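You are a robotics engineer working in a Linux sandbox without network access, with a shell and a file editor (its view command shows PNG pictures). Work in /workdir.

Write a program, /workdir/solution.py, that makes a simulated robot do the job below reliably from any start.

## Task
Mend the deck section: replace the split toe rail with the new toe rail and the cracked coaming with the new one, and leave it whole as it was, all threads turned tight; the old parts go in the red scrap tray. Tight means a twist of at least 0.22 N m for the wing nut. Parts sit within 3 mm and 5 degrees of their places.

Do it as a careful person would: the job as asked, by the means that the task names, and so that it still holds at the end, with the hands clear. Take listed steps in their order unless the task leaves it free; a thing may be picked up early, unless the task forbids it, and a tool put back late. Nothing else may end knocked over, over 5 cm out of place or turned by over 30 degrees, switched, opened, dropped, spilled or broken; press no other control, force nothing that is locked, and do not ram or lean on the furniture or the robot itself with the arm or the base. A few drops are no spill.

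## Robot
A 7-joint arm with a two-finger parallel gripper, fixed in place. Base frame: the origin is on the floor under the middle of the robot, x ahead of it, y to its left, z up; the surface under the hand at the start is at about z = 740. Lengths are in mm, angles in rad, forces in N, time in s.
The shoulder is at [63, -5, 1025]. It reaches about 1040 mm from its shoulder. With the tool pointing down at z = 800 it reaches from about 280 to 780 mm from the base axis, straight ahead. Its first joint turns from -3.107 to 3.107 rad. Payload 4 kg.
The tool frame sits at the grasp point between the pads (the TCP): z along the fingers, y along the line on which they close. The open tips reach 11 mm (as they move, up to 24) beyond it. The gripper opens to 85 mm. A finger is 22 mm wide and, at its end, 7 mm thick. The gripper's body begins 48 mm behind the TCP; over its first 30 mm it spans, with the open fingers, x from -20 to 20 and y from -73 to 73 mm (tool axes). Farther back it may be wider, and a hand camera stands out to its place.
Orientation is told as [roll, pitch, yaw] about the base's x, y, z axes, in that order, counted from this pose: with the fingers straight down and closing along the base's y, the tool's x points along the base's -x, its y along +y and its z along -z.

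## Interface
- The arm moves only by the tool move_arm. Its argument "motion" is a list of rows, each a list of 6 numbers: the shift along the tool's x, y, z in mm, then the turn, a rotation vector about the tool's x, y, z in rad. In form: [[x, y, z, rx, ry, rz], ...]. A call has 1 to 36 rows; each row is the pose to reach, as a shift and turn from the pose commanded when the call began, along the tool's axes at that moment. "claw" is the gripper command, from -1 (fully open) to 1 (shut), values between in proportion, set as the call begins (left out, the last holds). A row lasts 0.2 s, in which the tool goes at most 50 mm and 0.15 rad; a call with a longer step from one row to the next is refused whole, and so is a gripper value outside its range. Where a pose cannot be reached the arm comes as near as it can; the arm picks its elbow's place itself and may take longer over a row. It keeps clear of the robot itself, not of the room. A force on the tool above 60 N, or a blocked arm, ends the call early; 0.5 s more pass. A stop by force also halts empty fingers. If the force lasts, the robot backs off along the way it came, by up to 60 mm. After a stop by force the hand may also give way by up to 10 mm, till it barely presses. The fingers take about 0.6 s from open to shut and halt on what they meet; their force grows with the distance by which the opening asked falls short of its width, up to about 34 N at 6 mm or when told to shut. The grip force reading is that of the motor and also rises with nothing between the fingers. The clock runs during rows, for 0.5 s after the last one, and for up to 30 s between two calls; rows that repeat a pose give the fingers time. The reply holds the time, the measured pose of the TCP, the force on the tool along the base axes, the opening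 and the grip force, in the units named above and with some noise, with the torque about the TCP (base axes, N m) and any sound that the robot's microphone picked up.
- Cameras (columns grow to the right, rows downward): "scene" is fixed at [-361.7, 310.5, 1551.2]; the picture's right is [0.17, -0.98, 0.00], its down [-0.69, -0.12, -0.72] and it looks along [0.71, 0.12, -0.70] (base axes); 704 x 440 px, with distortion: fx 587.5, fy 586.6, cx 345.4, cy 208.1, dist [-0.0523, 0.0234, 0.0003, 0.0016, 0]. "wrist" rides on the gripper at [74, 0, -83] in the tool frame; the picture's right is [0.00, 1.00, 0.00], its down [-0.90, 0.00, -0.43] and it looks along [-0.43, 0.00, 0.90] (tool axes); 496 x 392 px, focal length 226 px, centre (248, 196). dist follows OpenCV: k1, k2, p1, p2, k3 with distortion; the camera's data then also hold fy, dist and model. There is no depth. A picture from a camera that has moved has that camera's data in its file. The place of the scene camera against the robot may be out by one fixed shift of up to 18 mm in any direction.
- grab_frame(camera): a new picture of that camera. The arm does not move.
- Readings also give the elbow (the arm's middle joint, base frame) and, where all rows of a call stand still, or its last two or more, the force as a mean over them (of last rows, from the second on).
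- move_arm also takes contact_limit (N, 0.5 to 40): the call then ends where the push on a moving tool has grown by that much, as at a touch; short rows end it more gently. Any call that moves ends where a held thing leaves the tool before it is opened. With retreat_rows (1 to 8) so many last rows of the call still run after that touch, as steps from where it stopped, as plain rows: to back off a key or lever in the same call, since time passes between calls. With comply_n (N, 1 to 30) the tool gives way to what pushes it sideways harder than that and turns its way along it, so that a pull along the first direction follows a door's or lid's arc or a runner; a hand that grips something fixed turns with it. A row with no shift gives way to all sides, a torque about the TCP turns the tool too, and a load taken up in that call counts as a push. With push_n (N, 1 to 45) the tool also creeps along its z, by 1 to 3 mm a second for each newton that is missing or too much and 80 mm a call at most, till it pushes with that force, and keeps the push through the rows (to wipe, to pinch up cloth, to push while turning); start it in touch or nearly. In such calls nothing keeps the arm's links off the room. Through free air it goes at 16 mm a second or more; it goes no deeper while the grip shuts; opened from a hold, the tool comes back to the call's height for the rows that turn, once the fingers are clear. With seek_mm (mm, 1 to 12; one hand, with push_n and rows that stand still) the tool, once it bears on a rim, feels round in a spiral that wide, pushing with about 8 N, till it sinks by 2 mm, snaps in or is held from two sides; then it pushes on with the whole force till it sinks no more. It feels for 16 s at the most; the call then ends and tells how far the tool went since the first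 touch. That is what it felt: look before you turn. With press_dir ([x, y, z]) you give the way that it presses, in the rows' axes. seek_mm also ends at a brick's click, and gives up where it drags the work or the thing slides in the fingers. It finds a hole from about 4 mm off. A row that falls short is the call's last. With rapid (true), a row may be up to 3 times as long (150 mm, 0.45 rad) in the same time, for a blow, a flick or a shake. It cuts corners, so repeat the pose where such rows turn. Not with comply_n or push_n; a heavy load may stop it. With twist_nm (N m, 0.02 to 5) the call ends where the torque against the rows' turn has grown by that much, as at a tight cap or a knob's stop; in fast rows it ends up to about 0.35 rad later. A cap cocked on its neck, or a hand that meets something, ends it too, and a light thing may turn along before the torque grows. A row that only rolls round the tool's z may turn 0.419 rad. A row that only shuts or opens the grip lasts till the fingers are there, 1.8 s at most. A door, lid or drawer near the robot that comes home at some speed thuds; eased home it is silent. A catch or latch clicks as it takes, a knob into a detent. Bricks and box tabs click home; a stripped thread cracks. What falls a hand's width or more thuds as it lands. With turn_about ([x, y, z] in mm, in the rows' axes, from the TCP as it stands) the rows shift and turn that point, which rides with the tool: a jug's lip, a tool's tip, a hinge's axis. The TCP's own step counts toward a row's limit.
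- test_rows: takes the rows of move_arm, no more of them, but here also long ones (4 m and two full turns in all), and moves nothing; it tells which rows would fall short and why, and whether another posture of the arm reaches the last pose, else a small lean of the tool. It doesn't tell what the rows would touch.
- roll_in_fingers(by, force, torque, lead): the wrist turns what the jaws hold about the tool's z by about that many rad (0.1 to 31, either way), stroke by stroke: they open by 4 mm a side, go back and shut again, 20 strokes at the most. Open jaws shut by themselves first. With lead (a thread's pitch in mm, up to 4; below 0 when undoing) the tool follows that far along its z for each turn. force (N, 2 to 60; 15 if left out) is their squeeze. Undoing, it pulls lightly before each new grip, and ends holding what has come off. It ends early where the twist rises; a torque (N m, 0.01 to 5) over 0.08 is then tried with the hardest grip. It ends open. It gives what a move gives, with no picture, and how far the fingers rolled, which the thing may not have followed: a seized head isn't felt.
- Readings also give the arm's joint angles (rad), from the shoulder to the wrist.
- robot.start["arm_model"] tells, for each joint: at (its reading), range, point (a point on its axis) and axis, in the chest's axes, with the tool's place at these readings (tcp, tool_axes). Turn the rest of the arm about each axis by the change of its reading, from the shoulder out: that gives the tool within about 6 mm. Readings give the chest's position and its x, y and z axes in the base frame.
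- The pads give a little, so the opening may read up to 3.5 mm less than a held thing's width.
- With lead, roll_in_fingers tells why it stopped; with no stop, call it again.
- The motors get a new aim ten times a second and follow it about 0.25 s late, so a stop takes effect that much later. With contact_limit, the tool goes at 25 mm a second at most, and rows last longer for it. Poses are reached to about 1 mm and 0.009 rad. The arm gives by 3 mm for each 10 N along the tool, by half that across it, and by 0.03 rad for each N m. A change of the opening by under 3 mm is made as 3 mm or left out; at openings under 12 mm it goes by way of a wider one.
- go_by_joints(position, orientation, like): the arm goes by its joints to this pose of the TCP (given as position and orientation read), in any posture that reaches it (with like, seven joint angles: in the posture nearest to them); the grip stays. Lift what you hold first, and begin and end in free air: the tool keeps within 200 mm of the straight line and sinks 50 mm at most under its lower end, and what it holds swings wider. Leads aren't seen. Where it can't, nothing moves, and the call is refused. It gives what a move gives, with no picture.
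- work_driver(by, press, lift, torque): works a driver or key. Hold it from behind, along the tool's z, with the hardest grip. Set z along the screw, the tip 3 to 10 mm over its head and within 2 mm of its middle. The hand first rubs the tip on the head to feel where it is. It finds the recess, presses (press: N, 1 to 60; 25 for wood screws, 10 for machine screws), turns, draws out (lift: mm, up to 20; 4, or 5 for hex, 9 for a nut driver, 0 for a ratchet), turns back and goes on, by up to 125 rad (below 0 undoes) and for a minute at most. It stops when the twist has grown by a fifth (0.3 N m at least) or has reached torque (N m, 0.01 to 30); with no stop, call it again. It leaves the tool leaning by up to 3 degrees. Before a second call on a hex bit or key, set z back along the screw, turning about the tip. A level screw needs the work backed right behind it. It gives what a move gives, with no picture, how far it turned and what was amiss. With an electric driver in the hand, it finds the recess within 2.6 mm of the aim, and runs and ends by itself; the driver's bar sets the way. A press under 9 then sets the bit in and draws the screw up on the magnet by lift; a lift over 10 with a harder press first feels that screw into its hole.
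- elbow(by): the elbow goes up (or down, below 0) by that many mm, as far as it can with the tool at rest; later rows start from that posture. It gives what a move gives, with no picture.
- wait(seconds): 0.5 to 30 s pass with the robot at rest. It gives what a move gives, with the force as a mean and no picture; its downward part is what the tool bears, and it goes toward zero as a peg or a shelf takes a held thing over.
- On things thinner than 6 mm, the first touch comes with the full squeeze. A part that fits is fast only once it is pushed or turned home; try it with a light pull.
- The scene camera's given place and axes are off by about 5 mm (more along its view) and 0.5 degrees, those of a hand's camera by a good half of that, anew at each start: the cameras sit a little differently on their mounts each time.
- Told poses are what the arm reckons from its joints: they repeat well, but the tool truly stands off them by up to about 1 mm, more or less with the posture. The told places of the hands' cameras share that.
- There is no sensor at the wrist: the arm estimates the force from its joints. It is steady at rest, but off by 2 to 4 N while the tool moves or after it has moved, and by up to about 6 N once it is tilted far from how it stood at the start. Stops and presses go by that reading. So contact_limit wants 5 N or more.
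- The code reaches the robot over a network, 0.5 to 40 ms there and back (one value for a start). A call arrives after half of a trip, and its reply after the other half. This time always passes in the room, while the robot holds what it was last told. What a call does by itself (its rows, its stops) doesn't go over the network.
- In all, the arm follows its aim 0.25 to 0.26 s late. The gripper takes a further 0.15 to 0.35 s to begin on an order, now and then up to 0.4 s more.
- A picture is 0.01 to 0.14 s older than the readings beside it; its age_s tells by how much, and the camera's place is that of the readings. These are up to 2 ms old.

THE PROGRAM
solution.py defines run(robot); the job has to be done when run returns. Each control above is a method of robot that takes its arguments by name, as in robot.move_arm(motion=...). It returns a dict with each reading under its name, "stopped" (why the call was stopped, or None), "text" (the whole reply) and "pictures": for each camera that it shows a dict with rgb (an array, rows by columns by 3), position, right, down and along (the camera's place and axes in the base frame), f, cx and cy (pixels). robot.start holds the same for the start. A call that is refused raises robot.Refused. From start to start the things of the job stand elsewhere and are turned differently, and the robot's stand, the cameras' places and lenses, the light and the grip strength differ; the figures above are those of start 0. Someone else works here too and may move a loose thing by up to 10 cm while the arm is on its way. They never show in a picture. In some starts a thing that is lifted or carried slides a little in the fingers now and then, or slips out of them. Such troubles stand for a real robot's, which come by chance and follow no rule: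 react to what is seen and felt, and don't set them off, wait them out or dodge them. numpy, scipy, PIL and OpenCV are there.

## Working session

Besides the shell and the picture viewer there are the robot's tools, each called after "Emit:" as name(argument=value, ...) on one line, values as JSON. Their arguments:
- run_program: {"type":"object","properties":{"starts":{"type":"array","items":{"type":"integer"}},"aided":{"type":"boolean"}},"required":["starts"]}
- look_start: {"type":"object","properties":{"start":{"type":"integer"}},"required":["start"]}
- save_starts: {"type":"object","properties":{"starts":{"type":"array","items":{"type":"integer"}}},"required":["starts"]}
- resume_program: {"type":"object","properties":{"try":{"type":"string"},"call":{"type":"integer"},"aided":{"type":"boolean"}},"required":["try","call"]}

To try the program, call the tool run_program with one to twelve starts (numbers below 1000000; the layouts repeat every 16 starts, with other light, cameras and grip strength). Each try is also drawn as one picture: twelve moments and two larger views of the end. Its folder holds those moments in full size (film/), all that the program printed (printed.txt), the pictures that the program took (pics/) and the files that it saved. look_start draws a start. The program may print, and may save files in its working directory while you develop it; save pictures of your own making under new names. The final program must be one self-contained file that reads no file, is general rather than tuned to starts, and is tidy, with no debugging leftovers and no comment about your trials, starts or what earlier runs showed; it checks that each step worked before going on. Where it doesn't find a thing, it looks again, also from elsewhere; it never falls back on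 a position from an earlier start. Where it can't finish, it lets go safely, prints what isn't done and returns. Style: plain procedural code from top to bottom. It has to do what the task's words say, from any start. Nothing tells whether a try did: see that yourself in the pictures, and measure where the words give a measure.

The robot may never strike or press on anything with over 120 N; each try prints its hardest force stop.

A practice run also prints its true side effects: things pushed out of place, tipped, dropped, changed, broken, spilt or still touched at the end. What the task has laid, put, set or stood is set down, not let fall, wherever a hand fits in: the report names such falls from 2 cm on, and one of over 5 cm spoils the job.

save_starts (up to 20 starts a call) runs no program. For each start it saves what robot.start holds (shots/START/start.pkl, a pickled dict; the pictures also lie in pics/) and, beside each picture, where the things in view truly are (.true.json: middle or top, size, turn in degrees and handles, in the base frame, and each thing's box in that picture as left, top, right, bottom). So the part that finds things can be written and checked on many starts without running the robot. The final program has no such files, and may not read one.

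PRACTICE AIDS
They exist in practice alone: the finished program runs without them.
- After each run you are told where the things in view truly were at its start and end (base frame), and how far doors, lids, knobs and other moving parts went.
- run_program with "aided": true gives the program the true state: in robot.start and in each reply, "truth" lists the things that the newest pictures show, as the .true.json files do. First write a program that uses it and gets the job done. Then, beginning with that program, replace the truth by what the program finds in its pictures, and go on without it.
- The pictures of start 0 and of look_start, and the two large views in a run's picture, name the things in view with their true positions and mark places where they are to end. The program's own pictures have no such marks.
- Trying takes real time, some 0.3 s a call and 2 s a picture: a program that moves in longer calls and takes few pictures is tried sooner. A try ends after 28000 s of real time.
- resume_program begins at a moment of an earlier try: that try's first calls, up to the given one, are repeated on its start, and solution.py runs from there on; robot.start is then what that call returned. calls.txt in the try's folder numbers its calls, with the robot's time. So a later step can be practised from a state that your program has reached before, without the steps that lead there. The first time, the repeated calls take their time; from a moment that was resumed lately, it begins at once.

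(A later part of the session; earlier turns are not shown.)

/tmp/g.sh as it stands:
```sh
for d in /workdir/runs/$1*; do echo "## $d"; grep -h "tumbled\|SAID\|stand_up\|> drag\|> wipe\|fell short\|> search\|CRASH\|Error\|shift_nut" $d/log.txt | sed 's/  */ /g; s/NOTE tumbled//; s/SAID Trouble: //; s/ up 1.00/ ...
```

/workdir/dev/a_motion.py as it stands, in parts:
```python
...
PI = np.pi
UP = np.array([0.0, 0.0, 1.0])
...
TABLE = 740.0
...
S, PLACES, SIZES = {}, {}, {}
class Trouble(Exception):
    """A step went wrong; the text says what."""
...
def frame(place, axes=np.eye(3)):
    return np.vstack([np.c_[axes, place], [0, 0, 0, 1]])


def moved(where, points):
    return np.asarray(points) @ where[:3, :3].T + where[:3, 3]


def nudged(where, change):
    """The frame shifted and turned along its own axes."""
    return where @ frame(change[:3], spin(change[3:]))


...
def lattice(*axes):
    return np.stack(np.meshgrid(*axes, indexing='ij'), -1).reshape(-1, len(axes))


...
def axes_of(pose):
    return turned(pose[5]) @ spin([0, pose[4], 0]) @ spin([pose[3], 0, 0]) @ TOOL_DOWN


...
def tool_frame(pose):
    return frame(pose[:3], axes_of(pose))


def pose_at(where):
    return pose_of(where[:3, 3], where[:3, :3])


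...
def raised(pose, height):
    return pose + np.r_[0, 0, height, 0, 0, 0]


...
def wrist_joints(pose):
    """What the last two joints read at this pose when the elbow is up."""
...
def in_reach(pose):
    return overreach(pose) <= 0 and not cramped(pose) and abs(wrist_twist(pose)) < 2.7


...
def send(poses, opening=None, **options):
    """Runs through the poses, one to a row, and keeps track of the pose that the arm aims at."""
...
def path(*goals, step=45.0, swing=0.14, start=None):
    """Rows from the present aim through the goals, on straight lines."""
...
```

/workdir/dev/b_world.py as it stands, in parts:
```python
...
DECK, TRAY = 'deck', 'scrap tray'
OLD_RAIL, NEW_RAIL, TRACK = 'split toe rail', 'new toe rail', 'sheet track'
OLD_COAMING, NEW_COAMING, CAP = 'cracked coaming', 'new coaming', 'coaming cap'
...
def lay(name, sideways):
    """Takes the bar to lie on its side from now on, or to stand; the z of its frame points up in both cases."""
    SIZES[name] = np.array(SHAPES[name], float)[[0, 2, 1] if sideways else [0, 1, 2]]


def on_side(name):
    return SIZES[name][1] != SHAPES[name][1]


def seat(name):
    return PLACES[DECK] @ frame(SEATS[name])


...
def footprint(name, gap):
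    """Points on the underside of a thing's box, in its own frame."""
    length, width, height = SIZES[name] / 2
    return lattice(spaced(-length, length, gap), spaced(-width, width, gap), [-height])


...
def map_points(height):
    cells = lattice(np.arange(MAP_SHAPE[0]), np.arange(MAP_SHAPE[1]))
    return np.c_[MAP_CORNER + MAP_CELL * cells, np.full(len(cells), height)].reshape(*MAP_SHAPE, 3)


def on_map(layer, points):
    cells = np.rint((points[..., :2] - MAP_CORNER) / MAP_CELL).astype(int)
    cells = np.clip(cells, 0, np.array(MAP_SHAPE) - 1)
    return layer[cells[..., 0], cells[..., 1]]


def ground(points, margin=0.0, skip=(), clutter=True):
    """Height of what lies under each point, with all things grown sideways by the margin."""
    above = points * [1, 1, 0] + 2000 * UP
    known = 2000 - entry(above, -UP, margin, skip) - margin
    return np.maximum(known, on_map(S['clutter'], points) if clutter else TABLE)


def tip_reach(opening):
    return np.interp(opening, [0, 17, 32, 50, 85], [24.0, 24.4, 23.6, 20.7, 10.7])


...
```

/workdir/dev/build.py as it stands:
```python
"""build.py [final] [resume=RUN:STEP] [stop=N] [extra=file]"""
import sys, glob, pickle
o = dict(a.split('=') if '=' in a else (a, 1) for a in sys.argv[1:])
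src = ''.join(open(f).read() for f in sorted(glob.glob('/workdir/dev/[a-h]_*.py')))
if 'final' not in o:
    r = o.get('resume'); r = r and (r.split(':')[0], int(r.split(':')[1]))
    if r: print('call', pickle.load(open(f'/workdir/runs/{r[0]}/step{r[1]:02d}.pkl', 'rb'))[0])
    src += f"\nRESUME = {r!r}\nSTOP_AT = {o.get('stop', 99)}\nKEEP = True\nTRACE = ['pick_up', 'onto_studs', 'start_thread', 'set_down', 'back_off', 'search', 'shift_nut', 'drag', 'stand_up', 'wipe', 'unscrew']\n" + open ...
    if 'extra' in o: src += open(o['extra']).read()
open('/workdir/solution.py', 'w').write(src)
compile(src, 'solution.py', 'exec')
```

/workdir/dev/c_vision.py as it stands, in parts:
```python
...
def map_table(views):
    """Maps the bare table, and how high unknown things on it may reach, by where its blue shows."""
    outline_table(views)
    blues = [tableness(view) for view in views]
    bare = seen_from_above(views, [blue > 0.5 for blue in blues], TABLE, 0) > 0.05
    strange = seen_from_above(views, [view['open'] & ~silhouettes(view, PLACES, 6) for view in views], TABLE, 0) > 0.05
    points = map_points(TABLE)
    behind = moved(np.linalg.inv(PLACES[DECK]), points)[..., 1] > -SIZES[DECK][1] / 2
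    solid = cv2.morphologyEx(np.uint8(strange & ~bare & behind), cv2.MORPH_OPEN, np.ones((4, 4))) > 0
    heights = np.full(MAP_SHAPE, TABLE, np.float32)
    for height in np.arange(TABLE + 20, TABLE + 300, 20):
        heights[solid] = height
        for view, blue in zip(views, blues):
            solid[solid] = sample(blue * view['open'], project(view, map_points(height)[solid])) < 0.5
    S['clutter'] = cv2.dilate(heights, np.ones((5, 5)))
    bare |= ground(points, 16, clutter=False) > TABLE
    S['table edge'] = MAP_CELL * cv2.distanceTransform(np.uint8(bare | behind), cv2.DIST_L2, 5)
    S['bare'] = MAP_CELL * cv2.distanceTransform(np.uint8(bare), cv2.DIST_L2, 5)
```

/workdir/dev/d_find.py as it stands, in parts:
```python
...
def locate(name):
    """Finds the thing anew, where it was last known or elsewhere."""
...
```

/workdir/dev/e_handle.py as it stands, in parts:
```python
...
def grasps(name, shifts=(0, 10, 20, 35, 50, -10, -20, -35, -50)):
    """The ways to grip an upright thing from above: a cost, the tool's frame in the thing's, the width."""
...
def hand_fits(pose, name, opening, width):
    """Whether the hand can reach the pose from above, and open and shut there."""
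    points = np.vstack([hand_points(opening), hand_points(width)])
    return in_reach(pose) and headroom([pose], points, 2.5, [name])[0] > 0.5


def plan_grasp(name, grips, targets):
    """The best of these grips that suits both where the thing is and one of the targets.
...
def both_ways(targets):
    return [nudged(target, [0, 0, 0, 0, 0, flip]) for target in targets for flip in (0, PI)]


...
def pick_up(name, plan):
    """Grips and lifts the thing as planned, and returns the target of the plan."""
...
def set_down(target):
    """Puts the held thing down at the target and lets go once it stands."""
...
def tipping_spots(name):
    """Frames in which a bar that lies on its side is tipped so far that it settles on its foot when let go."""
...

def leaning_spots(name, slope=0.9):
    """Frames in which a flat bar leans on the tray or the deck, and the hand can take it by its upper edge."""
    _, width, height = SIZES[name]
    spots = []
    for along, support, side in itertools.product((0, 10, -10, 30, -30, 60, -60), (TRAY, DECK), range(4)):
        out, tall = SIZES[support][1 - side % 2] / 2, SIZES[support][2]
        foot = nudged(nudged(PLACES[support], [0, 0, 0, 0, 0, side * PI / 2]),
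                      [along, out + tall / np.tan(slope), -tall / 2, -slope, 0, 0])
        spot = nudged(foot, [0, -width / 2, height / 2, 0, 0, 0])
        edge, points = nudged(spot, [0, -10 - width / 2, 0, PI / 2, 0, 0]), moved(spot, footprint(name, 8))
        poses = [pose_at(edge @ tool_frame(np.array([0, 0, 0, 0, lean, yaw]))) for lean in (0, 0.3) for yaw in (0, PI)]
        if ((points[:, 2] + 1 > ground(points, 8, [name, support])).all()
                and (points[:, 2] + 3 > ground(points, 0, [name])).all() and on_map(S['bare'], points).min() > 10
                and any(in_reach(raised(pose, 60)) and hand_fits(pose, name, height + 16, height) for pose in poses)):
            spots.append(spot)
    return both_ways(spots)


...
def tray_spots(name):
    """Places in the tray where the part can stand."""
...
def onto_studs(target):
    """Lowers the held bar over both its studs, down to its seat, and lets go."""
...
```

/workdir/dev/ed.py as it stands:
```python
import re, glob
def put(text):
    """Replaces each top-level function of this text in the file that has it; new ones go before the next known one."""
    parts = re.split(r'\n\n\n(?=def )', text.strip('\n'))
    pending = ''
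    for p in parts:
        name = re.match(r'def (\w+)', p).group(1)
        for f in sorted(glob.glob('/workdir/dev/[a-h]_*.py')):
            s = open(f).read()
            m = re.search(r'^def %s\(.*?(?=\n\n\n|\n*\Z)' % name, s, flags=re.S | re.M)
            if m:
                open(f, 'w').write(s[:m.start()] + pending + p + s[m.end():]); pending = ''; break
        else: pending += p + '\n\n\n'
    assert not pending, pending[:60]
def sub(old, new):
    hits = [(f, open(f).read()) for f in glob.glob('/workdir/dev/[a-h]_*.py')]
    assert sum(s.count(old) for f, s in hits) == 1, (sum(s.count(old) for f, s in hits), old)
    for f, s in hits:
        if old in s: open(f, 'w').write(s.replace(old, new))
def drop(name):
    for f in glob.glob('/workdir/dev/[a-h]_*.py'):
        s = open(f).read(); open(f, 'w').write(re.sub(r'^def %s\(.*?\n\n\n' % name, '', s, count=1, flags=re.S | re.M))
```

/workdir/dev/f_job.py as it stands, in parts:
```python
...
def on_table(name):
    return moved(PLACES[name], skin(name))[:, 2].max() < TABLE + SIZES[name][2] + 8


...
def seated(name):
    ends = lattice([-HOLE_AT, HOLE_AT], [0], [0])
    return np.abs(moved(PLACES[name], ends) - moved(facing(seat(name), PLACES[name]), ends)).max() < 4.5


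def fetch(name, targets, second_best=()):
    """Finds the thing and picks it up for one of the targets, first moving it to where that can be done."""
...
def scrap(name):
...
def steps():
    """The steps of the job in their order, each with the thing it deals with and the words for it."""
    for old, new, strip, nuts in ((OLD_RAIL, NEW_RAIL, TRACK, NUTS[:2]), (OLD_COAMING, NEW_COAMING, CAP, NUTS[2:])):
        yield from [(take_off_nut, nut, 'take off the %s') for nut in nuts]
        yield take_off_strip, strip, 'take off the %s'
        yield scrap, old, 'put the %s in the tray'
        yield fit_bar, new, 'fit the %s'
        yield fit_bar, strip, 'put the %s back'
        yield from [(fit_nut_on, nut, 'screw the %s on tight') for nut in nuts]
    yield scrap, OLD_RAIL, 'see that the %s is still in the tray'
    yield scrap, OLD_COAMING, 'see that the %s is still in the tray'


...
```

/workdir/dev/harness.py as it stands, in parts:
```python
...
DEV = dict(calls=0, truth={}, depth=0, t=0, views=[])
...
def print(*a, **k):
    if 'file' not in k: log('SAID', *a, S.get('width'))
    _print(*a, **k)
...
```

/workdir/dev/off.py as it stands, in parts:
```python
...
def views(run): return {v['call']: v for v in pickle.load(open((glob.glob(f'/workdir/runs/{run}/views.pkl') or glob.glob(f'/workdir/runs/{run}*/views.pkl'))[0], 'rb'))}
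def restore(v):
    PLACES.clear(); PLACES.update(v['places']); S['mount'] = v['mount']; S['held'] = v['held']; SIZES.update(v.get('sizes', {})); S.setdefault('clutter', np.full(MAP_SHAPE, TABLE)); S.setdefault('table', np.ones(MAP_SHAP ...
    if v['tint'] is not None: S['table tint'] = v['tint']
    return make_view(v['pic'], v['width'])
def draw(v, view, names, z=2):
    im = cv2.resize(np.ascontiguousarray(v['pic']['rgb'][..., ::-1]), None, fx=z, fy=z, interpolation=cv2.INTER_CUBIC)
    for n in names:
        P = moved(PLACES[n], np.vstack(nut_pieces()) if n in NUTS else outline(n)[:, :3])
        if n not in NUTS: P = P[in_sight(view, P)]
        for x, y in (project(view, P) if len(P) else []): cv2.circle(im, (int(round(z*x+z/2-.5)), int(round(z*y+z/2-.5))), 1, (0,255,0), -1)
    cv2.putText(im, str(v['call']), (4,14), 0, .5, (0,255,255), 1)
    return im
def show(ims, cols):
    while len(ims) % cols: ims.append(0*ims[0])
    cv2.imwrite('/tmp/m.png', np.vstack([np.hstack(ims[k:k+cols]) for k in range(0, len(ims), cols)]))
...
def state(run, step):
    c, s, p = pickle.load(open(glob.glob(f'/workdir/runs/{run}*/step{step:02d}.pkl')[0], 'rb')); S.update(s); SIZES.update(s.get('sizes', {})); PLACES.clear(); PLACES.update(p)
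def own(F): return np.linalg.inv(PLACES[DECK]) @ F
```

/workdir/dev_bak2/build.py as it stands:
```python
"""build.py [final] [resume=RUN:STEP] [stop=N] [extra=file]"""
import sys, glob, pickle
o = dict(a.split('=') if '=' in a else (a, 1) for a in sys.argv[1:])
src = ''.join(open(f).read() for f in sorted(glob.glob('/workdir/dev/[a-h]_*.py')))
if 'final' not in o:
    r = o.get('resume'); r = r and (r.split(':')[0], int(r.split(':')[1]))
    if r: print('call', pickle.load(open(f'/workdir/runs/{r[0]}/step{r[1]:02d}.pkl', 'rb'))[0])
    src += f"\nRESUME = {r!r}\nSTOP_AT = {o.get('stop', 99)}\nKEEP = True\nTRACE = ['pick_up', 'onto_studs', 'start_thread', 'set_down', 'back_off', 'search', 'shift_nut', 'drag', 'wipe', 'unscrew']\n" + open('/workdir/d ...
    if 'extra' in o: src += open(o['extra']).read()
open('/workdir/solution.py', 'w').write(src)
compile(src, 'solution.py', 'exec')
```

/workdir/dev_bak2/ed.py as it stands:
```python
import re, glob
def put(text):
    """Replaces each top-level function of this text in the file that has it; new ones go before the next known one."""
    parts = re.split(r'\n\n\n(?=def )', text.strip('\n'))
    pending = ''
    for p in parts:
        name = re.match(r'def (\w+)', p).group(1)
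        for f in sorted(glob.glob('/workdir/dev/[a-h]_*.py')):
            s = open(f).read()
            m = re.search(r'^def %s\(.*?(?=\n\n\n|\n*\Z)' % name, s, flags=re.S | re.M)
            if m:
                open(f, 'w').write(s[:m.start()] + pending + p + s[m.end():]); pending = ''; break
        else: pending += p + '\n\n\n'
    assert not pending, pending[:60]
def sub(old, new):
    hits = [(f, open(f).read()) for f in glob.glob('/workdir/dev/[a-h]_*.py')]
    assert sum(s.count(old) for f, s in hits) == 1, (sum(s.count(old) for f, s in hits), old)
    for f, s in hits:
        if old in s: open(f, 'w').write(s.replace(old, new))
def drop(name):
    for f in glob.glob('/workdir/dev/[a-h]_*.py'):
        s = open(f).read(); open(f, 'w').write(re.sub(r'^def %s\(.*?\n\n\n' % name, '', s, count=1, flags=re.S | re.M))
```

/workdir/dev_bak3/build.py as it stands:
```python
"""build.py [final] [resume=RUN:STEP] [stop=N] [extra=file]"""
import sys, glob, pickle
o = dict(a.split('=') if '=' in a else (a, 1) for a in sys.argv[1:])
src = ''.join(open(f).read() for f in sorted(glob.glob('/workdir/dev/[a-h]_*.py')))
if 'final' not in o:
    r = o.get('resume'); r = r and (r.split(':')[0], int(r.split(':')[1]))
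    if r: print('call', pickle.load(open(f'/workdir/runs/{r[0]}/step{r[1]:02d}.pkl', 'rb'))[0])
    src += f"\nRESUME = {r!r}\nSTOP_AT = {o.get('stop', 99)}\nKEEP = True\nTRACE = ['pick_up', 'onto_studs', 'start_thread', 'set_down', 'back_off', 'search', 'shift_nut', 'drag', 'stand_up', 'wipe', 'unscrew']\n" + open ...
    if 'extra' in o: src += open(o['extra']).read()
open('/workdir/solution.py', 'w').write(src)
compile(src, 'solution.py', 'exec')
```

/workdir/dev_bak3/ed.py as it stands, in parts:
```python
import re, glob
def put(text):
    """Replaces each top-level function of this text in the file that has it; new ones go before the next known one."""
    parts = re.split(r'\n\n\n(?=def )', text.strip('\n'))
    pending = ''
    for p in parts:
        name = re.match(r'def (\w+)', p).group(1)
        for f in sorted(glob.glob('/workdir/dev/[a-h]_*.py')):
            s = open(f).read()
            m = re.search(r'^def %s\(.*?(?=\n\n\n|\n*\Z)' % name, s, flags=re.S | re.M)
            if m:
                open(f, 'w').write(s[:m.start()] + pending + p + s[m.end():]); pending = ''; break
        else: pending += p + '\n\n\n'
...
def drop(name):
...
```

View /tmp/m.png

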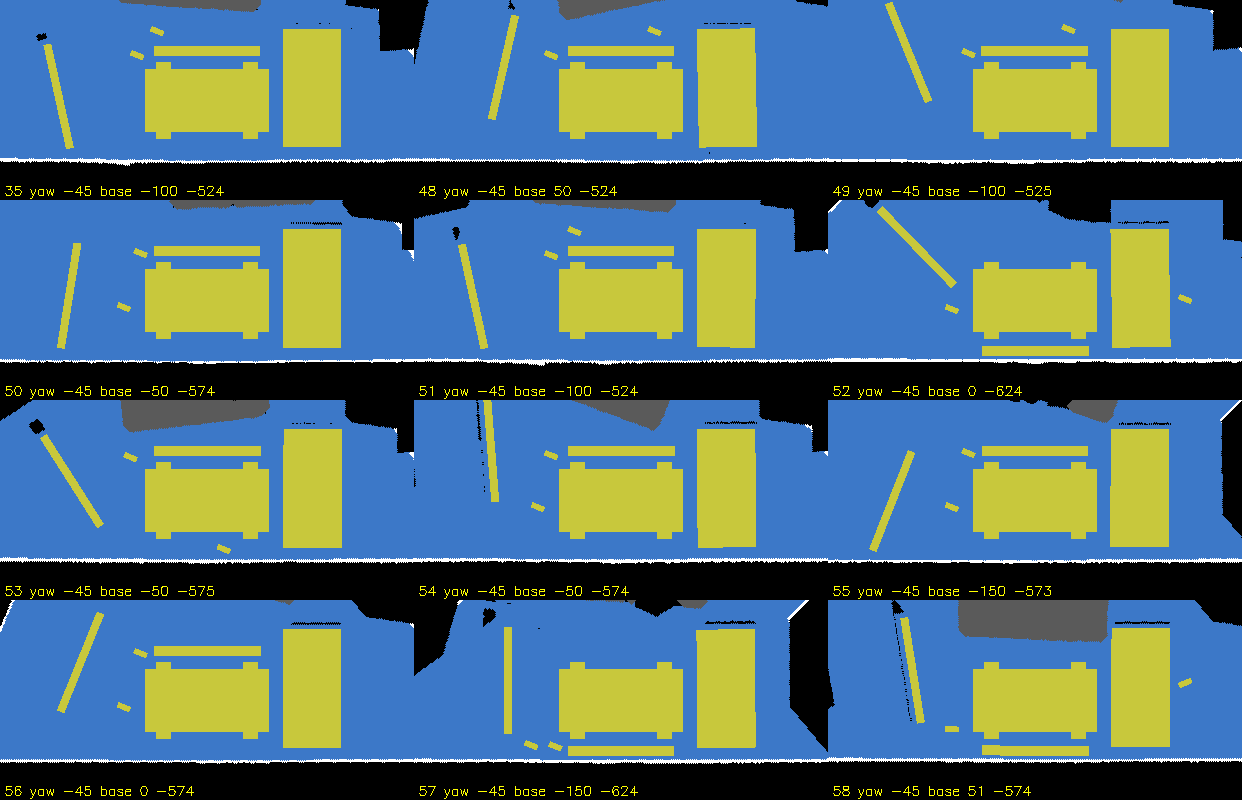

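```bash
cd /workdir && python - <<'E'
import sys; sys.path.insert(0,'dev')
from ed import *
drop('leaning_spots')
put('''
def edge_out(where):
    """The frame that a bar lying flat like this has as a standing one, with its top turned to the table's edge."""
    return nudged(where, [0, 0, 0, np.copysign(PI / 2, where[:, 1] @ PLACES[DECK][:, 1]), 0, 0])


def jutting_spots(name, jut=21.0):
    """Frames in which a flat bar juts out over the table's near edge, where the hand can take it by its faces."""
    deck, (_, width, height) = PLACES[DECK], SIZES[name]
    xs, ys = np.arange(-400, 401, 20), np.arange(-400, -100)
    bare = on_map(S['bare'], moved(deck, lattice(xs, ys, [0]))).reshape(len(xs), -1) > 0
    slope, offset = np.polyfit(xs, ys[bare.argmax(1)], 1)
    edge, spots = nudged(deck, [0, offset, TABLE + height / 2 - deck[2, 3], 0, 0, slope]), []
    for along in sorted(range(-800, 801, 20), key=abs):
        spot = nudged(edge, [along, width / 2 - jut, 0, 0, 0, 0])
        poses = [pose_at(edge_out(spot) @ tool_frame(np.array([0, 0, width / 2 + 10, 0, lean, side])))
                 for lean in (0, 0.3) for side in (0, PI)]
        if (on_map(S['bare'], moved(spot, lattice(np.arange(-160, 161, 20), [0, width / 2], [0]))).min() > 10
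                and ground(moved(spot, footprint(name, 10)), 8, [name]).max() <= TABLE
                and any(in_reach(pose) and in_reach(backed(pose, 60)) for pose in poses)):
            spots.append(spot)
    return both_ways(spots)


def stand_up(name):
    """Tips a bar that lies on its side onto its foot, or lays it out to be taken by its top; tells if it could."""
    _, width, height = SIZES[name]
    flat, shallow = width > 3 * height, frame((tip_reach(width) + 3 - 0.4 * height) * UP)
    grips = [(cost, shallow @ grasp, width) for cost, grasp, _ in grasps(name, (0, 20, -20)) if cost < 5]
    plan = plan_grasp(name, grips, jutting_spots(name) if flat else tipping_spots(name))
    if plan:
        target = pick_up(name, plan)
        S['opening'] = width + 5
        set_down(target)
        if flat:
            lay(name, False)
            PLACES[name] = S['rested'][name] = edge_out(target)
        else:
            S['fallen'].add(name)
    return bool(plan)


def backed(pose, distance):
    """The pose, drawn back upward in the way that leaves each finger on its side of a thing."""
    _, across, along = axes_of(pose).T
    way = UP - across[2] * across - 0.05 * along
    return pose + np.r_[distance * way / np.linalg.norm(way), 0, 0, 0]
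''')
sub("""    S['clutter'] = cv2.dilate(heights, np.ones((5, 5)))
    bare |= ground(points, 16, clutter=False) > TABLE
""","""    bare |= ground(points, 16, clutter=False) > TABLE
    heights[~(bare | behind) & (S['table'] == 0)] = TABLE - 150
    S['clutter'] = cv2.dilate(heights, np.ones((5, 5)))
""")
E
cat > /tmp/t3.py <<'E'
exec(open('/workdir/dev/off.py').read())
for st in (35,48,49,50,51,52,53,54,55,56,57,58):
  out=[]
  for step,name in ((11,OLD_COAMING),(12,NEW_COAMING)):
    state('035_start%d'%st, step)
    behind = moved(np.linalg.inv(PLACES[DECK]), map_points(TABLE))[..., 1] > -SIZES[DECK][1] / 2
    h=S['clutter'].copy(); h[(S['bare']==0)&~behind&(S['table']==0)]=TABLE-150; S['clutter']=np.where(S['clutter']>TABLE,S['clutter'],cv2.dilate(h,np.ones((3,3))))
    lay(name,1); PLACES[name]=PLACES[DECK]@frame([-300,200,-9])
    L=jutting_spots(name)
    _, width, height = SIZES[name]
    shallow = frame((tip_reach(width) + 3 - 0.4 * height) * UP)
    grips = [(cost, shallow @ grasp, width) for cost, grasp, _ in grasps(name, (0, 20, -20)) if cost < 5]
    ok=[l for l in L[::2] if any(in_reach(raised(pose_at(l@g),40)) and hand_fits(pose_at(l@g),name,93,84) for _,g,_ in grips)]
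    out+=['|',len(L)//2,len(ok)]
    if ok:
        lay(name,0); PLACES[name]=edge_out(ok[0])
        plan=plan_grasp(name, grasps(name), tray_spots(name) if step==11 else both_ways([seat(name)]))
        out+=[own(ok[0])[:2,3].round(), plan and (plan[0][:3,3].round(), pose_at(PLACES[name]@plan[0])[3:5], np.array(wrist_joints(pose_at(PLACES[name]@plan[0]))))]
  print(st,*out)
E
python /tmp/t3.py | sed 's/array//g; s/[(),]//g; s/  */ /g'
```

```text
35 | 0 0 | 8 8 [-440. -167.] [-10. 0. 52.] [1.57 0. ] [ 1.56 -1.65]
48 | 12 12 [-340. -163.] [-10. 0. 52.] [1.57 0. ] [ 1.58 -1.49] | 12 12 [-340. -163.] [-10. 0. 52.] [1.57 0. ] [ 1.58 -1.49]
49 | 8 8 [-440. -167.] [-10. 0. 52.] [1.57 0. ] [ 1.56 -1.65] | 8 8 [-440. -167.] [-10. 0. 52.] [1.57 0. ] [ 1.56 -1.65]
50 | 0 0 | 8 8 [-440. -165.] [-10. 0. 52.] [1.57 0. ] [ 1.57 -1.5 ]
51 | 0 0 | 8 8 [-440. -168.] [-10. 0. 52.] [1.57 0. ] [ 1.56 -1.65]
52 | 7 7 [-420. -163.] [ 0. 0. 52.] [1.57 0. ] [ 1.55 -1.42] | 7 7 [-420. -163.] [ 0. 0. 52.] [1.57 0. ] [ 1.55 -1.42]
53 | 8 8 [-440. -165.] [-10. 0. 52.] [1.57 0. ] [ 1.57 -1.5 ] | 8 8 [-440. -165.] [-10. 0. 52.] [1.57 0. ] [ 1.57 -1.5 ]
54 | 8 8 [-440. -162.] [-10. 0. 52.] [1.57 0. ] [ 1.57 -1.49] | 8 8 [-440. -162.] [-10. 0. 52.] [1.57 0. ] [ 1.57 -1.49]
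55 | 0 0 | 3 3 [-540. -165.] [-10. 0. 52.] [1.57 0. ] [ 1.57 -1.5 ]
56 | 11 11 [-400. -164.] [-10. 0. 52.] [1.57 0. ] [ 1.57 -1.46] | 11 11 [-400. -164.] [-10. 0. 52.] [1.57 0. ] [ 1.57 -1.46]
57 | 2 2 [-560. -163.] None | 2 2 [-560. -163.] [-35. 0. 52.] [1.57 0. ] [ 1.55 -1.34]
58 | 13 13 [-340. -163.] [-10. 0. 52.] [1.57 0. ] [ 1.57 -1.49] | 13 13 [-340. -163.] [-10. 0. 52.] [1.57 0. ] [ 1.57 -1.49]
```

```bash
cd /workdir && python - <<'E'
import sys; sys.path.insert(0,'dev')
from ed import *
put('''
def clear_away(name):
    """Puts the old part in the tray; a coaming that has fallen flat waits until the table has room to raise it."""
    locate(name)
    if not (name == OLD_COAMING and on_side(name) and on_table(name)):
        scrap(name)


def fit_bar(name):
    targets = both_ways([seat(name)])
    onto_studs(fetch(name, targets[:1], targets[1:]) if name in (TRACK, CAP) else fetch(name, targets))
    locate(name)
    if not seated(name):
        raise Trouble('the %s is not on its seat' % name)
''')
sub("yield scrap, old, 'put the %s in the tray'","yield clear_away, old, 'take off the %s'")
sub("""    yield scrap, OLD_RAIL, 'see that the %s is still in the tray'
    yield scrap, OLD_COAMING, 'see that the %s is still in the tray'
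""","""    yield from [(scrap, old, 'see that the %s is in the tray') for old in (OLD_RAIL, OLD_COAMING)]
""")
E
cat > /tmp/x5.py <<'E'

_carry_to = carry_to
def carry_to(target):
    global go
    name = S['held']
    key = (name, DEV.get('step'))
    if key not in DROPS or key in DEV.setdefault('done', set()): return _carry_to(target)
    DEV['done'].add(key)
    rng = np.random.default_rng(int(abs(PLACES[TRAY][0,3]*1000)) + DEV['step'])
    _go = go
    def go(*goals, step=45.0, **k):
        rows = path(*goals, step=step); n = max(1, int(len(rows) * rng.uniform(0.05, 0.95)))
        send(rows[:n]); S['held'] = None; S['fallen'].add(name)
        send((rows[n:] + [rows[-1]] * 2)[:2], opening=S['width'] + 8); raise Trouble('TESTDROP ' + name)
    try: return _carry_to(target)
    finally: go = _go
DROPS = [(OLD_COAMING, 11), (NEW_COAMING, 12)]
E
python dev/build.py extra=/tmp/x5.py
```

```text
(no output)
```

Emit:
run_program(starts=[48,49,50,52,55,57], aided=true)

```text
start 48: the program ran to its end; ended at 2683 s after 1635 calls; force stops 0; side effects: none; picture: runs/036_start48/film.png
truly, at the start (base frame, mm): new toe rail middle [205.0, 627.0, 759.0], turned 49.0 degrees; sheet track middle [295.0, 366.0, 825.0], turned -45.0 degrees; new coaming middle [156.0, 725.0, 782.0], turned 32.0 degrees; coaming cap middle [373.0, 443.0, 872.0], turned -45.0 degrees; wing nut middle [224.0, 436.0, 840.0], turned -45.0 degrees; wing nut middle [366.0, 295.0, 840.0], turned -45.0 degrees; wing nut middle [302.0, 514.0, 888.0], turned -45.0 degrees; wing nut middle [443.0, 373.0, 888.0], turned -45.0 degrees; split toe rail middle [295.0, 366.0, 801.0], turned -45.0 degrees; cracked coaming middle [373.0, 443.0, 824.0], turned -45.0 degrees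; red scrap tray top [583.0, 209.0, 744.0], turned -45.0 degrees
truly, at the end (base frame, mm): new toe rail middle [295.0, 366.0, 801.0], turned 135.0 degrees; sheet track middle [296.0, 365.0, 825.0], turned -45.0 degrees; new coaming middle [372.0, 444.0, 824.0], turned -45.0 degrees; coaming cap middle [373.0, 444.0, 872.0], turned -45.0 degrees; wing nut middle [224.0, 436.0, 840.0], turned 86.0 degrees; wing nut middle [366.0, 295.0, 840.0], turned 92.0 degrees; wing nut middle [302.0, 514.0, 888.0], turned 91.0 degrees; wing nut middle [443.0, 373.0, 888.0], turned 97.0 degrees; split toe rail middle [560.0, 236.0, 763.0], turned -135.0 degrees; cracked coaming middle [-17.0, 557.0, 752.0], turned -46.0 degrees; red scrap tray top [584.0, 208.0, 744.0], turned -45.0 degrees; red scrap tray middle [584.0, 208.0, 757.0], turned -45.0 degrees
Trouble: the new toe rail is not where it seemed to be.
Trouble: TESTDROP cracked coaming.
Trouble: the cracked coaming slipped out of the fingers.
Trouble: TESTDROP new coaming.
Trouble: the cracked coaming does not come to lie where it can be gripped.
Trouble: the cracked coaming does not come to lie where it can be gripped.
Trouble: the cracked coaming does not come to lie where it can be gripped.
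Trouble: the cracked coaming does not come to lie where it can be gripped.
Trouble: the cracked coaming does not come to lie where it can be gripped.
Trouble: the cracked coaming slipped out of the fingers.
Not done: see that the cracked coaming is in the tray.

start 49: the program ran to its end; ended at 2098 s after 1306 calls; force stops 0; side effects: none; picture: runs/036_start49/film.png
truly, at the start (base frame, mm): new toe rail middle [271.0, 483.0, 759.0], turned 47.0 degrees; sheet track middle [401.0, 260.0, 825.0], turned -45.0 degrees; new coaming middle [276.0, 670.0, 782.0], turned 67.0 degrees; coaming cap middle [479.0, 337.0, 872.0], turned -45.0 degrees; wing nut middle [330.0, 330.0, 840.0], turned -45.0 degrees; wing nut middle [472.0, 189.0, 840.0], turned -45.0 degrees; wing nut middle [408.0, 408.0, 888.0], turned -45.0 degrees; wing nut middle [549.0, 267.0, 888.0], turned -45.0 degrees; split toe rail middle [401.0, 260.0, 801.0], turned -45.0 degrees; cracked coaming middle [479.0, 337.0, 824.0], turned -45.0 degrees; red scrap tray top [689.0, 103.0, 744.0], turned -45.0 degrees; red scrap tray middle [689.0, 103.0, 757.0], turned -45.0 degrees
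truly, at the end (base frame, mm): new toe rail middle [400.0, 260.0, 801.0], turned -45.0 degrees; sheet track middle [401.0, 259.0, 825.0], turned -45.0 degrees; new coaming middle [15.0, 510.0, 752.0], turned 133.0 degrees; coaming cap middle [547.0, 404.0, 746.0], turned -45.0 degrees; wing nut middle [330.0, 330.0, 840.0], turned 84.0 degrees; wing nut middle [472.0, 189.0, 840.0], turned -84.0 degrees; wing nut middle [401.0, 541.0, 751.0], turned 113.0 degrees; wing nut middle [659.0, 377.0, 751.0], turned 113.0 degrees; split toe rail middle [664.0, 127.0, 763.0], turned 45.0 degrees; cracked coaming middle [715.0, 78.0, 786.0], turned -135.0 degrees; red scrap tray top [689.0, 103.0, 744.0], turned -45.0 degrees
Trouble: TESTDROP cracked coaming.
Trouble: TESTDROP new coaming.
Trouble: the new coaming does not come to lie where it can be gripped.
Trouble: the new coaming does not come to lie where it can be gripped.
Trouble: the new coaming does not come to lie where it can be gripped.
Trouble: the new coaming does not come to lie where it can be gripped.
Trouble: the new coaming does not come to lie where it can be gripped.
Not done: fit the new coaming.
Not done: put the coaming cap back.
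Not done: screw the wing nut 3 on tight.
Not done: screw the wing nut 4 on tight.
Not done: see that the split toe rail is in the tray.
Not done: see that the cracked coaming is in the tray.

start 50: the program ran to its end; ended at 1595 s after 892 calls; force stops 0; side effects: none; picture: runs/036_start50/film.png
truly, at the start (base frame, mm): new toe rail middle [270.0, 567.0, 759.0], turned -160.0 degrees; sheet track middle [401.0, 330.0, 825.0], turned -45.0 degrees; new coaming middle [159.0, 674.0, 782.0], turned 36.0 degrees; coaming cap middle [479.0, 408.0, 872.0], turned -45.0 degrees; wing nut middle [330.0, 401.0, 840.0], turned -45.0 degrees; wing nut middle [472.0, 260.0, 840.0], turned -45.0 degrees; wing nut middle [408.0, 479.0, 888.0], turned -45.0 degrees; wing nut middle [549.0, 337.0, 888.0], turned -45.0 degrees; split toe rail middle [401.0, 330.0, 801.0], turned -45.0 degrees; cracked coaming middle [479.0, 408.0, 824.0], turned -45.0 degrees; red scrap tray top [689.0, 173.0, 744.0], turned -45.0 degrees
truly, at the end (base frame, mm): new toe rail middle [401.0, 331.0, 801.0], turned 135.0 degrees; sheet track middle [401.0, 331.0, 825.0], turned -45.0 degrees; new coaming middle [479.0, 409.0, 824.0], turned -45.0 degrees; coaming cap middle [479.0, 408.0, 872.0], turned -45.0 degrees; wing nut middle [330.0, 401.0, 840.0], turned 92.0 degrees; wing nut middle [472.0, 260.0, 840.0], turned 101.0 degrees; wing nut middle [408.0, 479.0, 888.0], turned 94.0 degrees; wing nut middle [549.0, 337.0, 888.0], turned 106.0 degrees; split toe rail middle [665.0, 200.0, 763.0], turned -135.0 degrees; cracked coaming middle [715.0, 148.0, 786.0], turned -135.0 degrees; red scrap tray top [689.0, 173.0, 744.0], turned -45.0 degrees
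Trouble: TESTDROP cracked coaming.
Trouble: the new coaming slipped out of the fingers.
The deck section is mended.

start 52: the program ran to its end; ended at 1969 s after 1208 calls; force stops 0; side effects: none; picture: runs/036_start52/film.png
truly, at the start (base frame, mm): new toe rail middle [181.0, 524.0, 759.0], turned -52.0 degrees; sheet track middle [401.0, 401.0, 825.0], turned -45.0 degrees; new coaming middle [302.0, 805.0, 782.0], turned 89.0 degrees; coaming cap middle [479.0, 479.0, 872.0], turned -45.0 degrees; wing nut middle [330.0, 472.0, 840.0], turned -45.0 degrees; wing nut middle [472.0, 330.0, 840.0], turned -45.0 degrees; wing nut middle [408.0, 549.0, 888.0], turned -45.0 degrees; wing nut middle [549.0, 408.0, 888.0], turned -45.0 degrees; split toe rail middle [401.0, 401.0, 801.0], turned -45.0 degrees; cracked coaming middle [479.0, 479.0, 824.0], turned -45.0 degrees; red scrap tray top [689.0, 244.0, 744.0], turned -45.0 degrees; red scrap tray middle [689.0, 244.0, 757.0], turned -45.0 degrees
truly, at the end (base frame, mm): new toe rail middle [402.0, 401.0, 801.0], turned -45.0 degrees; sheet track middle [400.0, 401.0, 825.0], turned -45.0 degrees; new coaming middle [302.0, 805.0, 782.0], turned 89.0 degrees; coaming cap middle [335.0, 333.0, 746.0], turned -45.0 degrees; wing nut middle [330.0, 472.0, 840.0], turned 96.0 degrees; wing nut middle [472.0, 330.0, 840.0], turned -85.0 degrees; wing nut middle [246.0, 600.0, 751.0], turned 112.0 degrees; wing nut middle [763.0, 127.0, 751.0], turned 113.0 degrees; split toe rail middle [665.0, 270.0, 763.0], turned -135.0 degrees; cracked coaming middle [721.0, 211.0, 772.0], turned -135.0 degrees; red scrap tray top [690.0, 244.0, 744.0], turned -45.0 degrees; red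 scrap tray middle [690.0, 244.0, 757.0], turned -45.0 degrees
Trouble: TESTDROP cracked coaming.
Trouble: the scrap tray was not found.
Trouble: the scrap tray was not found.
Trouble: the scrap tray was not found.
Trouble: the scrap tray was not found.
Trouble: the scrap tray was not found.
Not done: take off the cracked coaming.
Not done: fit the new coaming.
Not done: put the coaming cap back.
Not done: screw the wing nut 3 on tight.
Not done: screw the wing nut 4 on tight.
Not done: see that the split toe rail is in the tray.
Not done: see that the cracked coaming is in the tray.

start 55: the program ran to its end; ended at 1266 s after 717 calls; force stops 0; side effects: edge old coaming was dropped, not set down; picture: runs/036_start55/film.png
truly, at the start (base frame, mm): new toe rail middle [358.0, 515.0, 759.0], turned 23.0 degrees; sheet track middle [472.0, 260.0, 825.0], turned -45.0 degrees; new coaming middle [208.0, 603.0, 782.0], turned -156.0 degrees; coaming cap middle [549.0, 337.0, 872.0], turned -45.0 degrees; wing nut middle [401.0, 330.0, 840.0], turned -45.0 degrees; wing nut middle [542.0, 189.0, 840.0], turned -45.0 degrees; wing nut middle [479.0, 408.0, 888.0], turned -45.0 degrees; wing nut middle [620.0, 267.0, 888.0], turned -45.0 degrees; split toe rail middle [472.0, 260.0, 801.0], turned -45.0 degrees; cracked coaming middle [549.0, 337.0, 824.0], turned -45.0 degrees; red scrap tray top [760.0, 103.0, 744.0], turned -45.0 degrees
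truly, at the end (base frame, mm): new toe rail middle [472.0, 260.0, 801.0], turned -45.0 degrees; sheet track middle [472.0, 260.0, 825.0], turned -45.0 degrees; new coaming middle [208.0, 603.0, 782.0], turned -156.0 degrees; coaming cap middle [617.0, 405.0, 746.0], turned -45.0 degrees; wing nut middle [401.0, 330.0, 840.0], turned 86.0 degrees; wing nut middle [542.0, 189.0, 840.0], turned -93.0 degrees; wing nut middle [321.0, 463.0, 751.0], turned 112.0 degrees; wing nut middle [460.0, 545.0, 751.0], turned 112.0 degrees; split toe rail middle [734.0, 127.0, 763.0], turned 45.0 degrees; cracked coaming middle [716.0, 190.0, 813.0], turned -16.0 degrees; red scrap tray top [760.0, 103.0, 744.0], turned -45.0 degrees
Trouble: the wing nut 2 slipped out of the fingers.
Trouble: TESTDROP cracked coaming.
Trouble: the fingers cannot get at the cracked coaming.
Trouble: the fingers cannot get at the cracked coaming.
Trouble: the fingers cannot get at the cracked coaming.
Trouble: the fingers cannot get at the cracked coaming.
Trouble: the fingers cannot get at the cracked coaming.
Not done: take off the cracked coaming.
Not done: fit the new coaming.
Not done: put the coaming cap back.
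Not done: screw the wing nut 3 on tight.
Not done: screw the wing nut 4 on tight.
Not done: see that the split toe rail is in the tray.
Not done: see that the cracked coaming is in the tray.

start 57: the program ran to its end; ended at 1600 s after 889 calls; force stops 0; side effects: none; picture: runs/036_start57/film.png
truly, at the start (base frame, mm): new toe rail middle [406.0, 532.0, 759.0], turned 44.0 degrees; sheet track middle [507.0, 295.0, 825.0], turned -45.0 degrees; new coaming middle [350.0, 617.0, 782.0], turned -135.0 degrees; coaming cap middle [585.0, 373.0, 872.0], turned -45.0 degrees; wing nut middle [436.0, 366.0, 840.0], turned -45.0 degrees; wing nut middle [578.0, 224.0, 840.0], turned -45.0 degrees; wing nut middle [514.0, 443.0, 888.0], turned -45.0 degrees; wing nut middle [655.0, 302.0, 888.0], turned -45.0 degrees; split toe rail middle [507.0, 295.0, 801.0], turned -45.0 degrees; cracked coaming middle [585.0, 373.0, 824.0], turned -45.0 degrees; red scrap tray top [795.0, 138.0, 744.0], turned -45.0 degrees
truly, at the end (base frame, mm): new toe rail middle [507.0, 296.0, 801.0], turned -45.0 degrees; sheet track middle [506.0, 295.0, 825.0], turned -45.0 degrees; new coaming middle [584.0, 373.0, 824.0], turned 135.0 degrees; coaming cap middle [584.0, 373.0, 872.0], turned -45.0 degrees; wing nut middle [436.0, 366.0, 840.0], turned 91.0 degrees; wing nut middle [578.0, 224.0, 840.0], turned -88.0 degrees; wing nut middle [514.0, 443.0, 888.0], turned 92.0 degrees; wing nut middle [655.0, 302.0, 888.0], turned 93.0 degrees; split toe rail middle [771.0, 163.0, 763.0], turned 45.0 degrees; cracked coaming middle [821.0, 111.0, 786.0], turned 45.0 degrees; red scrap tray top [796.0, 138.0, 744.0], turned -45.0 degrees
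Trouble: TESTDROP cracked coaming.
Trouble: TESTDROP new coaming.
The deck section is mended.
```

```bash
cd /workdir && for s in 48 49 50 52 55 57; do sh /tmp/g.sh 036_start$s 14 | sed 's/cracked coaming/OC/; s/new coaming/NC/'; done
```

```text
## /workdir/runs/036_start48
235 the new toe rail is not where it seemed to be. 56.3
617 TESTDROP OC. 31.7
634  OC 4 Q 1.00 side True at [269.7 57.2 33. ] yaw 154 err [ 0.6 -0.4 0. ] -0.2 tilt 90 3s
640 > stand_up OC
662 > drag OC
662 > wipe OC
681  OC 4 Q 1.02 side True at [-351.6 -150.7 -9. ] yaw 179 err [ 0.9 -0.6 0. ] -0.0 tilt 90 3s
681 > stand_up OC
691 the OC slipped out of the fingers. 51.1
706  OC 4 Q 0.99 side True at [-350.7 -139.5 -9. ] yaw 179 err [ 0. -0.5 0. ] 0.1 tilt 90 3s
721 TESTDROP NC. 31.7
737  NC 4 Q 1.02 side False at [-307.2 95.3 21. ] yaw 63 err [0.4 0.5 0. ] 0.2 tilt 0 2s
940 > stand_up OC
962 > drag OC
## /workdir/runs/036_start49
606 TESTDROP OC. 31.5
623  OC 4 Q 0.86 side False at [215.9 41.2 63.1] yaw 119 err [0.6 0.7 0.1] 0.3 tilt 0 3s
632  OC 7 Q 0.90 side False at [215.9 41. 62.9] yaw 119 err [ 0.5 0.8 -0.1] 0.3 tilt 0 6s
677 TESTDROP NC. 31.5
694  NC 4 Q 1.00 side True at [-333.8 70.1 -9. ] yaw -70 err [-1.6 -1.4 0. ] -0.5 tilt 90 2s
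694 > stand_up NC
715 > drag NC
715 > wipe NC
734  NC 4 Q 0.99 side True at [-453.3 -154.1 -9. ] yaw 179 err [ 1.9 -1.1 0. ] -0.1 tilt 90 2s
734 > stand_up NC
756 > drag NC
756 > wipe NC
775  NC 4 Q 1.01 side True at [-450.6 -153.5 -9. ] yaw -1 err [-2.1 0.2 0. ] 0.3 tilt 90 2s
775 > stand_up NC
## /workdir/runs/036_start50
610 TESTDROP OC. 31.7
626  OC 4 Q 0.98 side False at [360.7 34.3 25. ] yaw 88 err [-0.5 0.6 0. ] 0.2 tilt 0 3s
671 the NC slipped out of the fingers. 0.0
686  NC 4 Q 0.94 side False at [-394.3 17. 21. ] yaw -104 err [0.4 0.5 0. ] 0.1 tilt 0 2s
892 SAID The deck section is mended. 49.7
## /workdir/runs/036_start52
609 TESTDROP OC. 32.4
625  OC 4 Q 0.87 side True at [360.9 35.5 10.9] yaw -90 up 0.92 err [-0.4 0.6 -0.3] 0.1 tilt 67 3s
634  OC 7 Q 0.87 side True at [360.7 35.4 10.9] yaw -90 up 0.92 err [-0.3 0.4 -0.3] 0.1 tilt 67 6s
649 > search scrap tray
660 > search scrap tray
673 > search scrap tray
686 > search scrap tray
692 > search scrap tray
699 > search scrap tray
705 > search scrap tray
712 > search scrap tray
718 > search scrap tray
724 > search scrap tray
730 > search scrap tray
## /workdir/runs/036_start55
361 the wing nut 2 slipped out of the fingers. 0.0
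372 > search wing nut 2
376 > shift_nut wing nut 2
647 TESTDROP OC. 32.3
662  OC 4 Q 0.91 side True at [221.3 65.9 51.2] yaw 29 up 0.97 err [-1.7 0.2 -1.2] -0.2 tilt 83 3s
670 > stand_up OC
670 > drag OC
670 the fingers cannot get at the OC. 85.1
681 > stand_up OC
681 > drag OC
681 the fingers cannot get at the OC. 85.1
692 > stand_up OC
692 > drag OC
692 the fingers cannot get at the OC. 85.1
## /workdir/runs/036_start57
610 TESTDROP OC. 32.4
625  OC 4 Q 0.97 side False at [-7.3 92.7 61.2] yaw 44 up 0.87 err [ 1.6 0. -3.2] -0.3 tilt 30 3s
671 TESTDROP NC. 32.4
686  NC 4 Q 1.04 side False at [-157.8 58.5 63. ] yaw 42 err [ 2.2 -1.1 0. ] -0.0 tilt 0 2s
889 SAID The deck section is mended. 50.4
```

```bash
cd /workdir && python dev/lg.py 036_start48 640 690 | cut -c1-160; python dev/lg.py 036_start52 640 662 | cut -c1-130 | head -8; cat > /tmp/v1.py <<'E'
exec(open('/workdir/dev/off.py').read())
ims=[]
V=views('036_start48'); 
for c in [c for c in V if 640<=c<=662][-3:]:
    v=V[c]; view=restore(v); ims.append(draw(v,view,[OLD_COAMING],1))
V=views('036_start52'); 
for c in [c for c in V if 640<=c<=662][:2]:
    v=V[c]; view=restore(v); ims.append(draw(v,view,[TRAY],1))
V=views('036_start55'); v=V[[c for c in V if c<=662][-2]]; view=restore(v); ims.append(draw(v,view,[],1))
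show(ims,3)
E
python /tmp/v1.py
```

```text
## 036_start48 1635   2683 
 640 1128 fit cracked coaming q 0.98 at [268.8 58.1 33. ] yaw -26 up 1.00 err [-1.8 0.7 0. ] -0.2 tilt 90 
 640 1128 > stand_up cracked coaming
 640 1128 plan_grasp cracked coaming shift [ 0. 0. 13.4] lean 0.45 open 108.0 twist 2.0 1.9 endlean 0.45 
 640 1128 > pick_up cracked coaming
 644 1132 fit cracked coaming q 1.00 at [270. 57.4 33. ] yaw -26 up 1.00 err [-0.4 0.6 0. ] -0.1 tilt 90 
 651 1141 in hand cracked coaming True n 27 q 0.60 at [274.6 67.1 52.3] yaw -26 up 1.00 err [-0.3 -0.3 0.3] -0.2 tilt 90
 651 1141 > set_down cracked coaming
 655 1151 in hand cracked coaming True n 27 q 0.60 at [-339.8 -162.8 21.6] yaw -0 up 1.00 err [-0.4 -0.2 -0.4] -0.2 tilt 90
 657 1154 lower cracked coaming short 7.4 w 84.1 touch at [-340.4 -162.5 -9.3] yaw -0 up 1.00 err [ 0.4 0.1 -0.3] -0.2 tilt 90 
 662 1159 fit cracked coaming q 1.00 at [-340.6 -162.5 -9. ] yaw -0 up 0.00 err [-0.5 0. -0.9] -0.2 tilt 90 
 662 1159 plan_grasp cracked coaming None 
 662 1159 plan_grasp cracked coaming None 
 662 1159 free_spots cracked coaming 6 [ -0. -140.] 
 662 1159 plan_grasp cracked coaming None 
 662 1159 > drag cracked coaming
 662 1159 > wipe cracked coaming
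 665 1166 lower None short 24.8 w 0.0 touch 
 681 1189 NOTE tumbled cracked coaming 4 Q 1.02 side True at [-351.6 -150.7 -9. ] yaw 179 up 1.00 err [ 0.9 -0.6 0. ] -0.0 tilt 90 3s
 681 1189 > stand_up cracked coaming
 681 1189 plan_grasp cracked coaming shift [-20. 0. 13.4] lean 0.00 open 108.0 twist 0.6 0.6 endlean 0.00 
 681 1189 > pick_up cracked coaming
 686 1198 fit cracked coaming q 0.60 at [-351.6 -151. -9. ] yaw -1 up 1.00 err [-0.9 0.3 0. ] -0.1 tilt 90 
## 036_start52 1208   1969 
 640 1184 fit scrap tray q 1.00 at [315.9 36.8 -3.5] yaw -180 up 1.00 err [-0.9 -0.3 0.5] 0.2 tilt 0 
 649 1198 > search scrap tray
 660 1213 > search scrap tray
```

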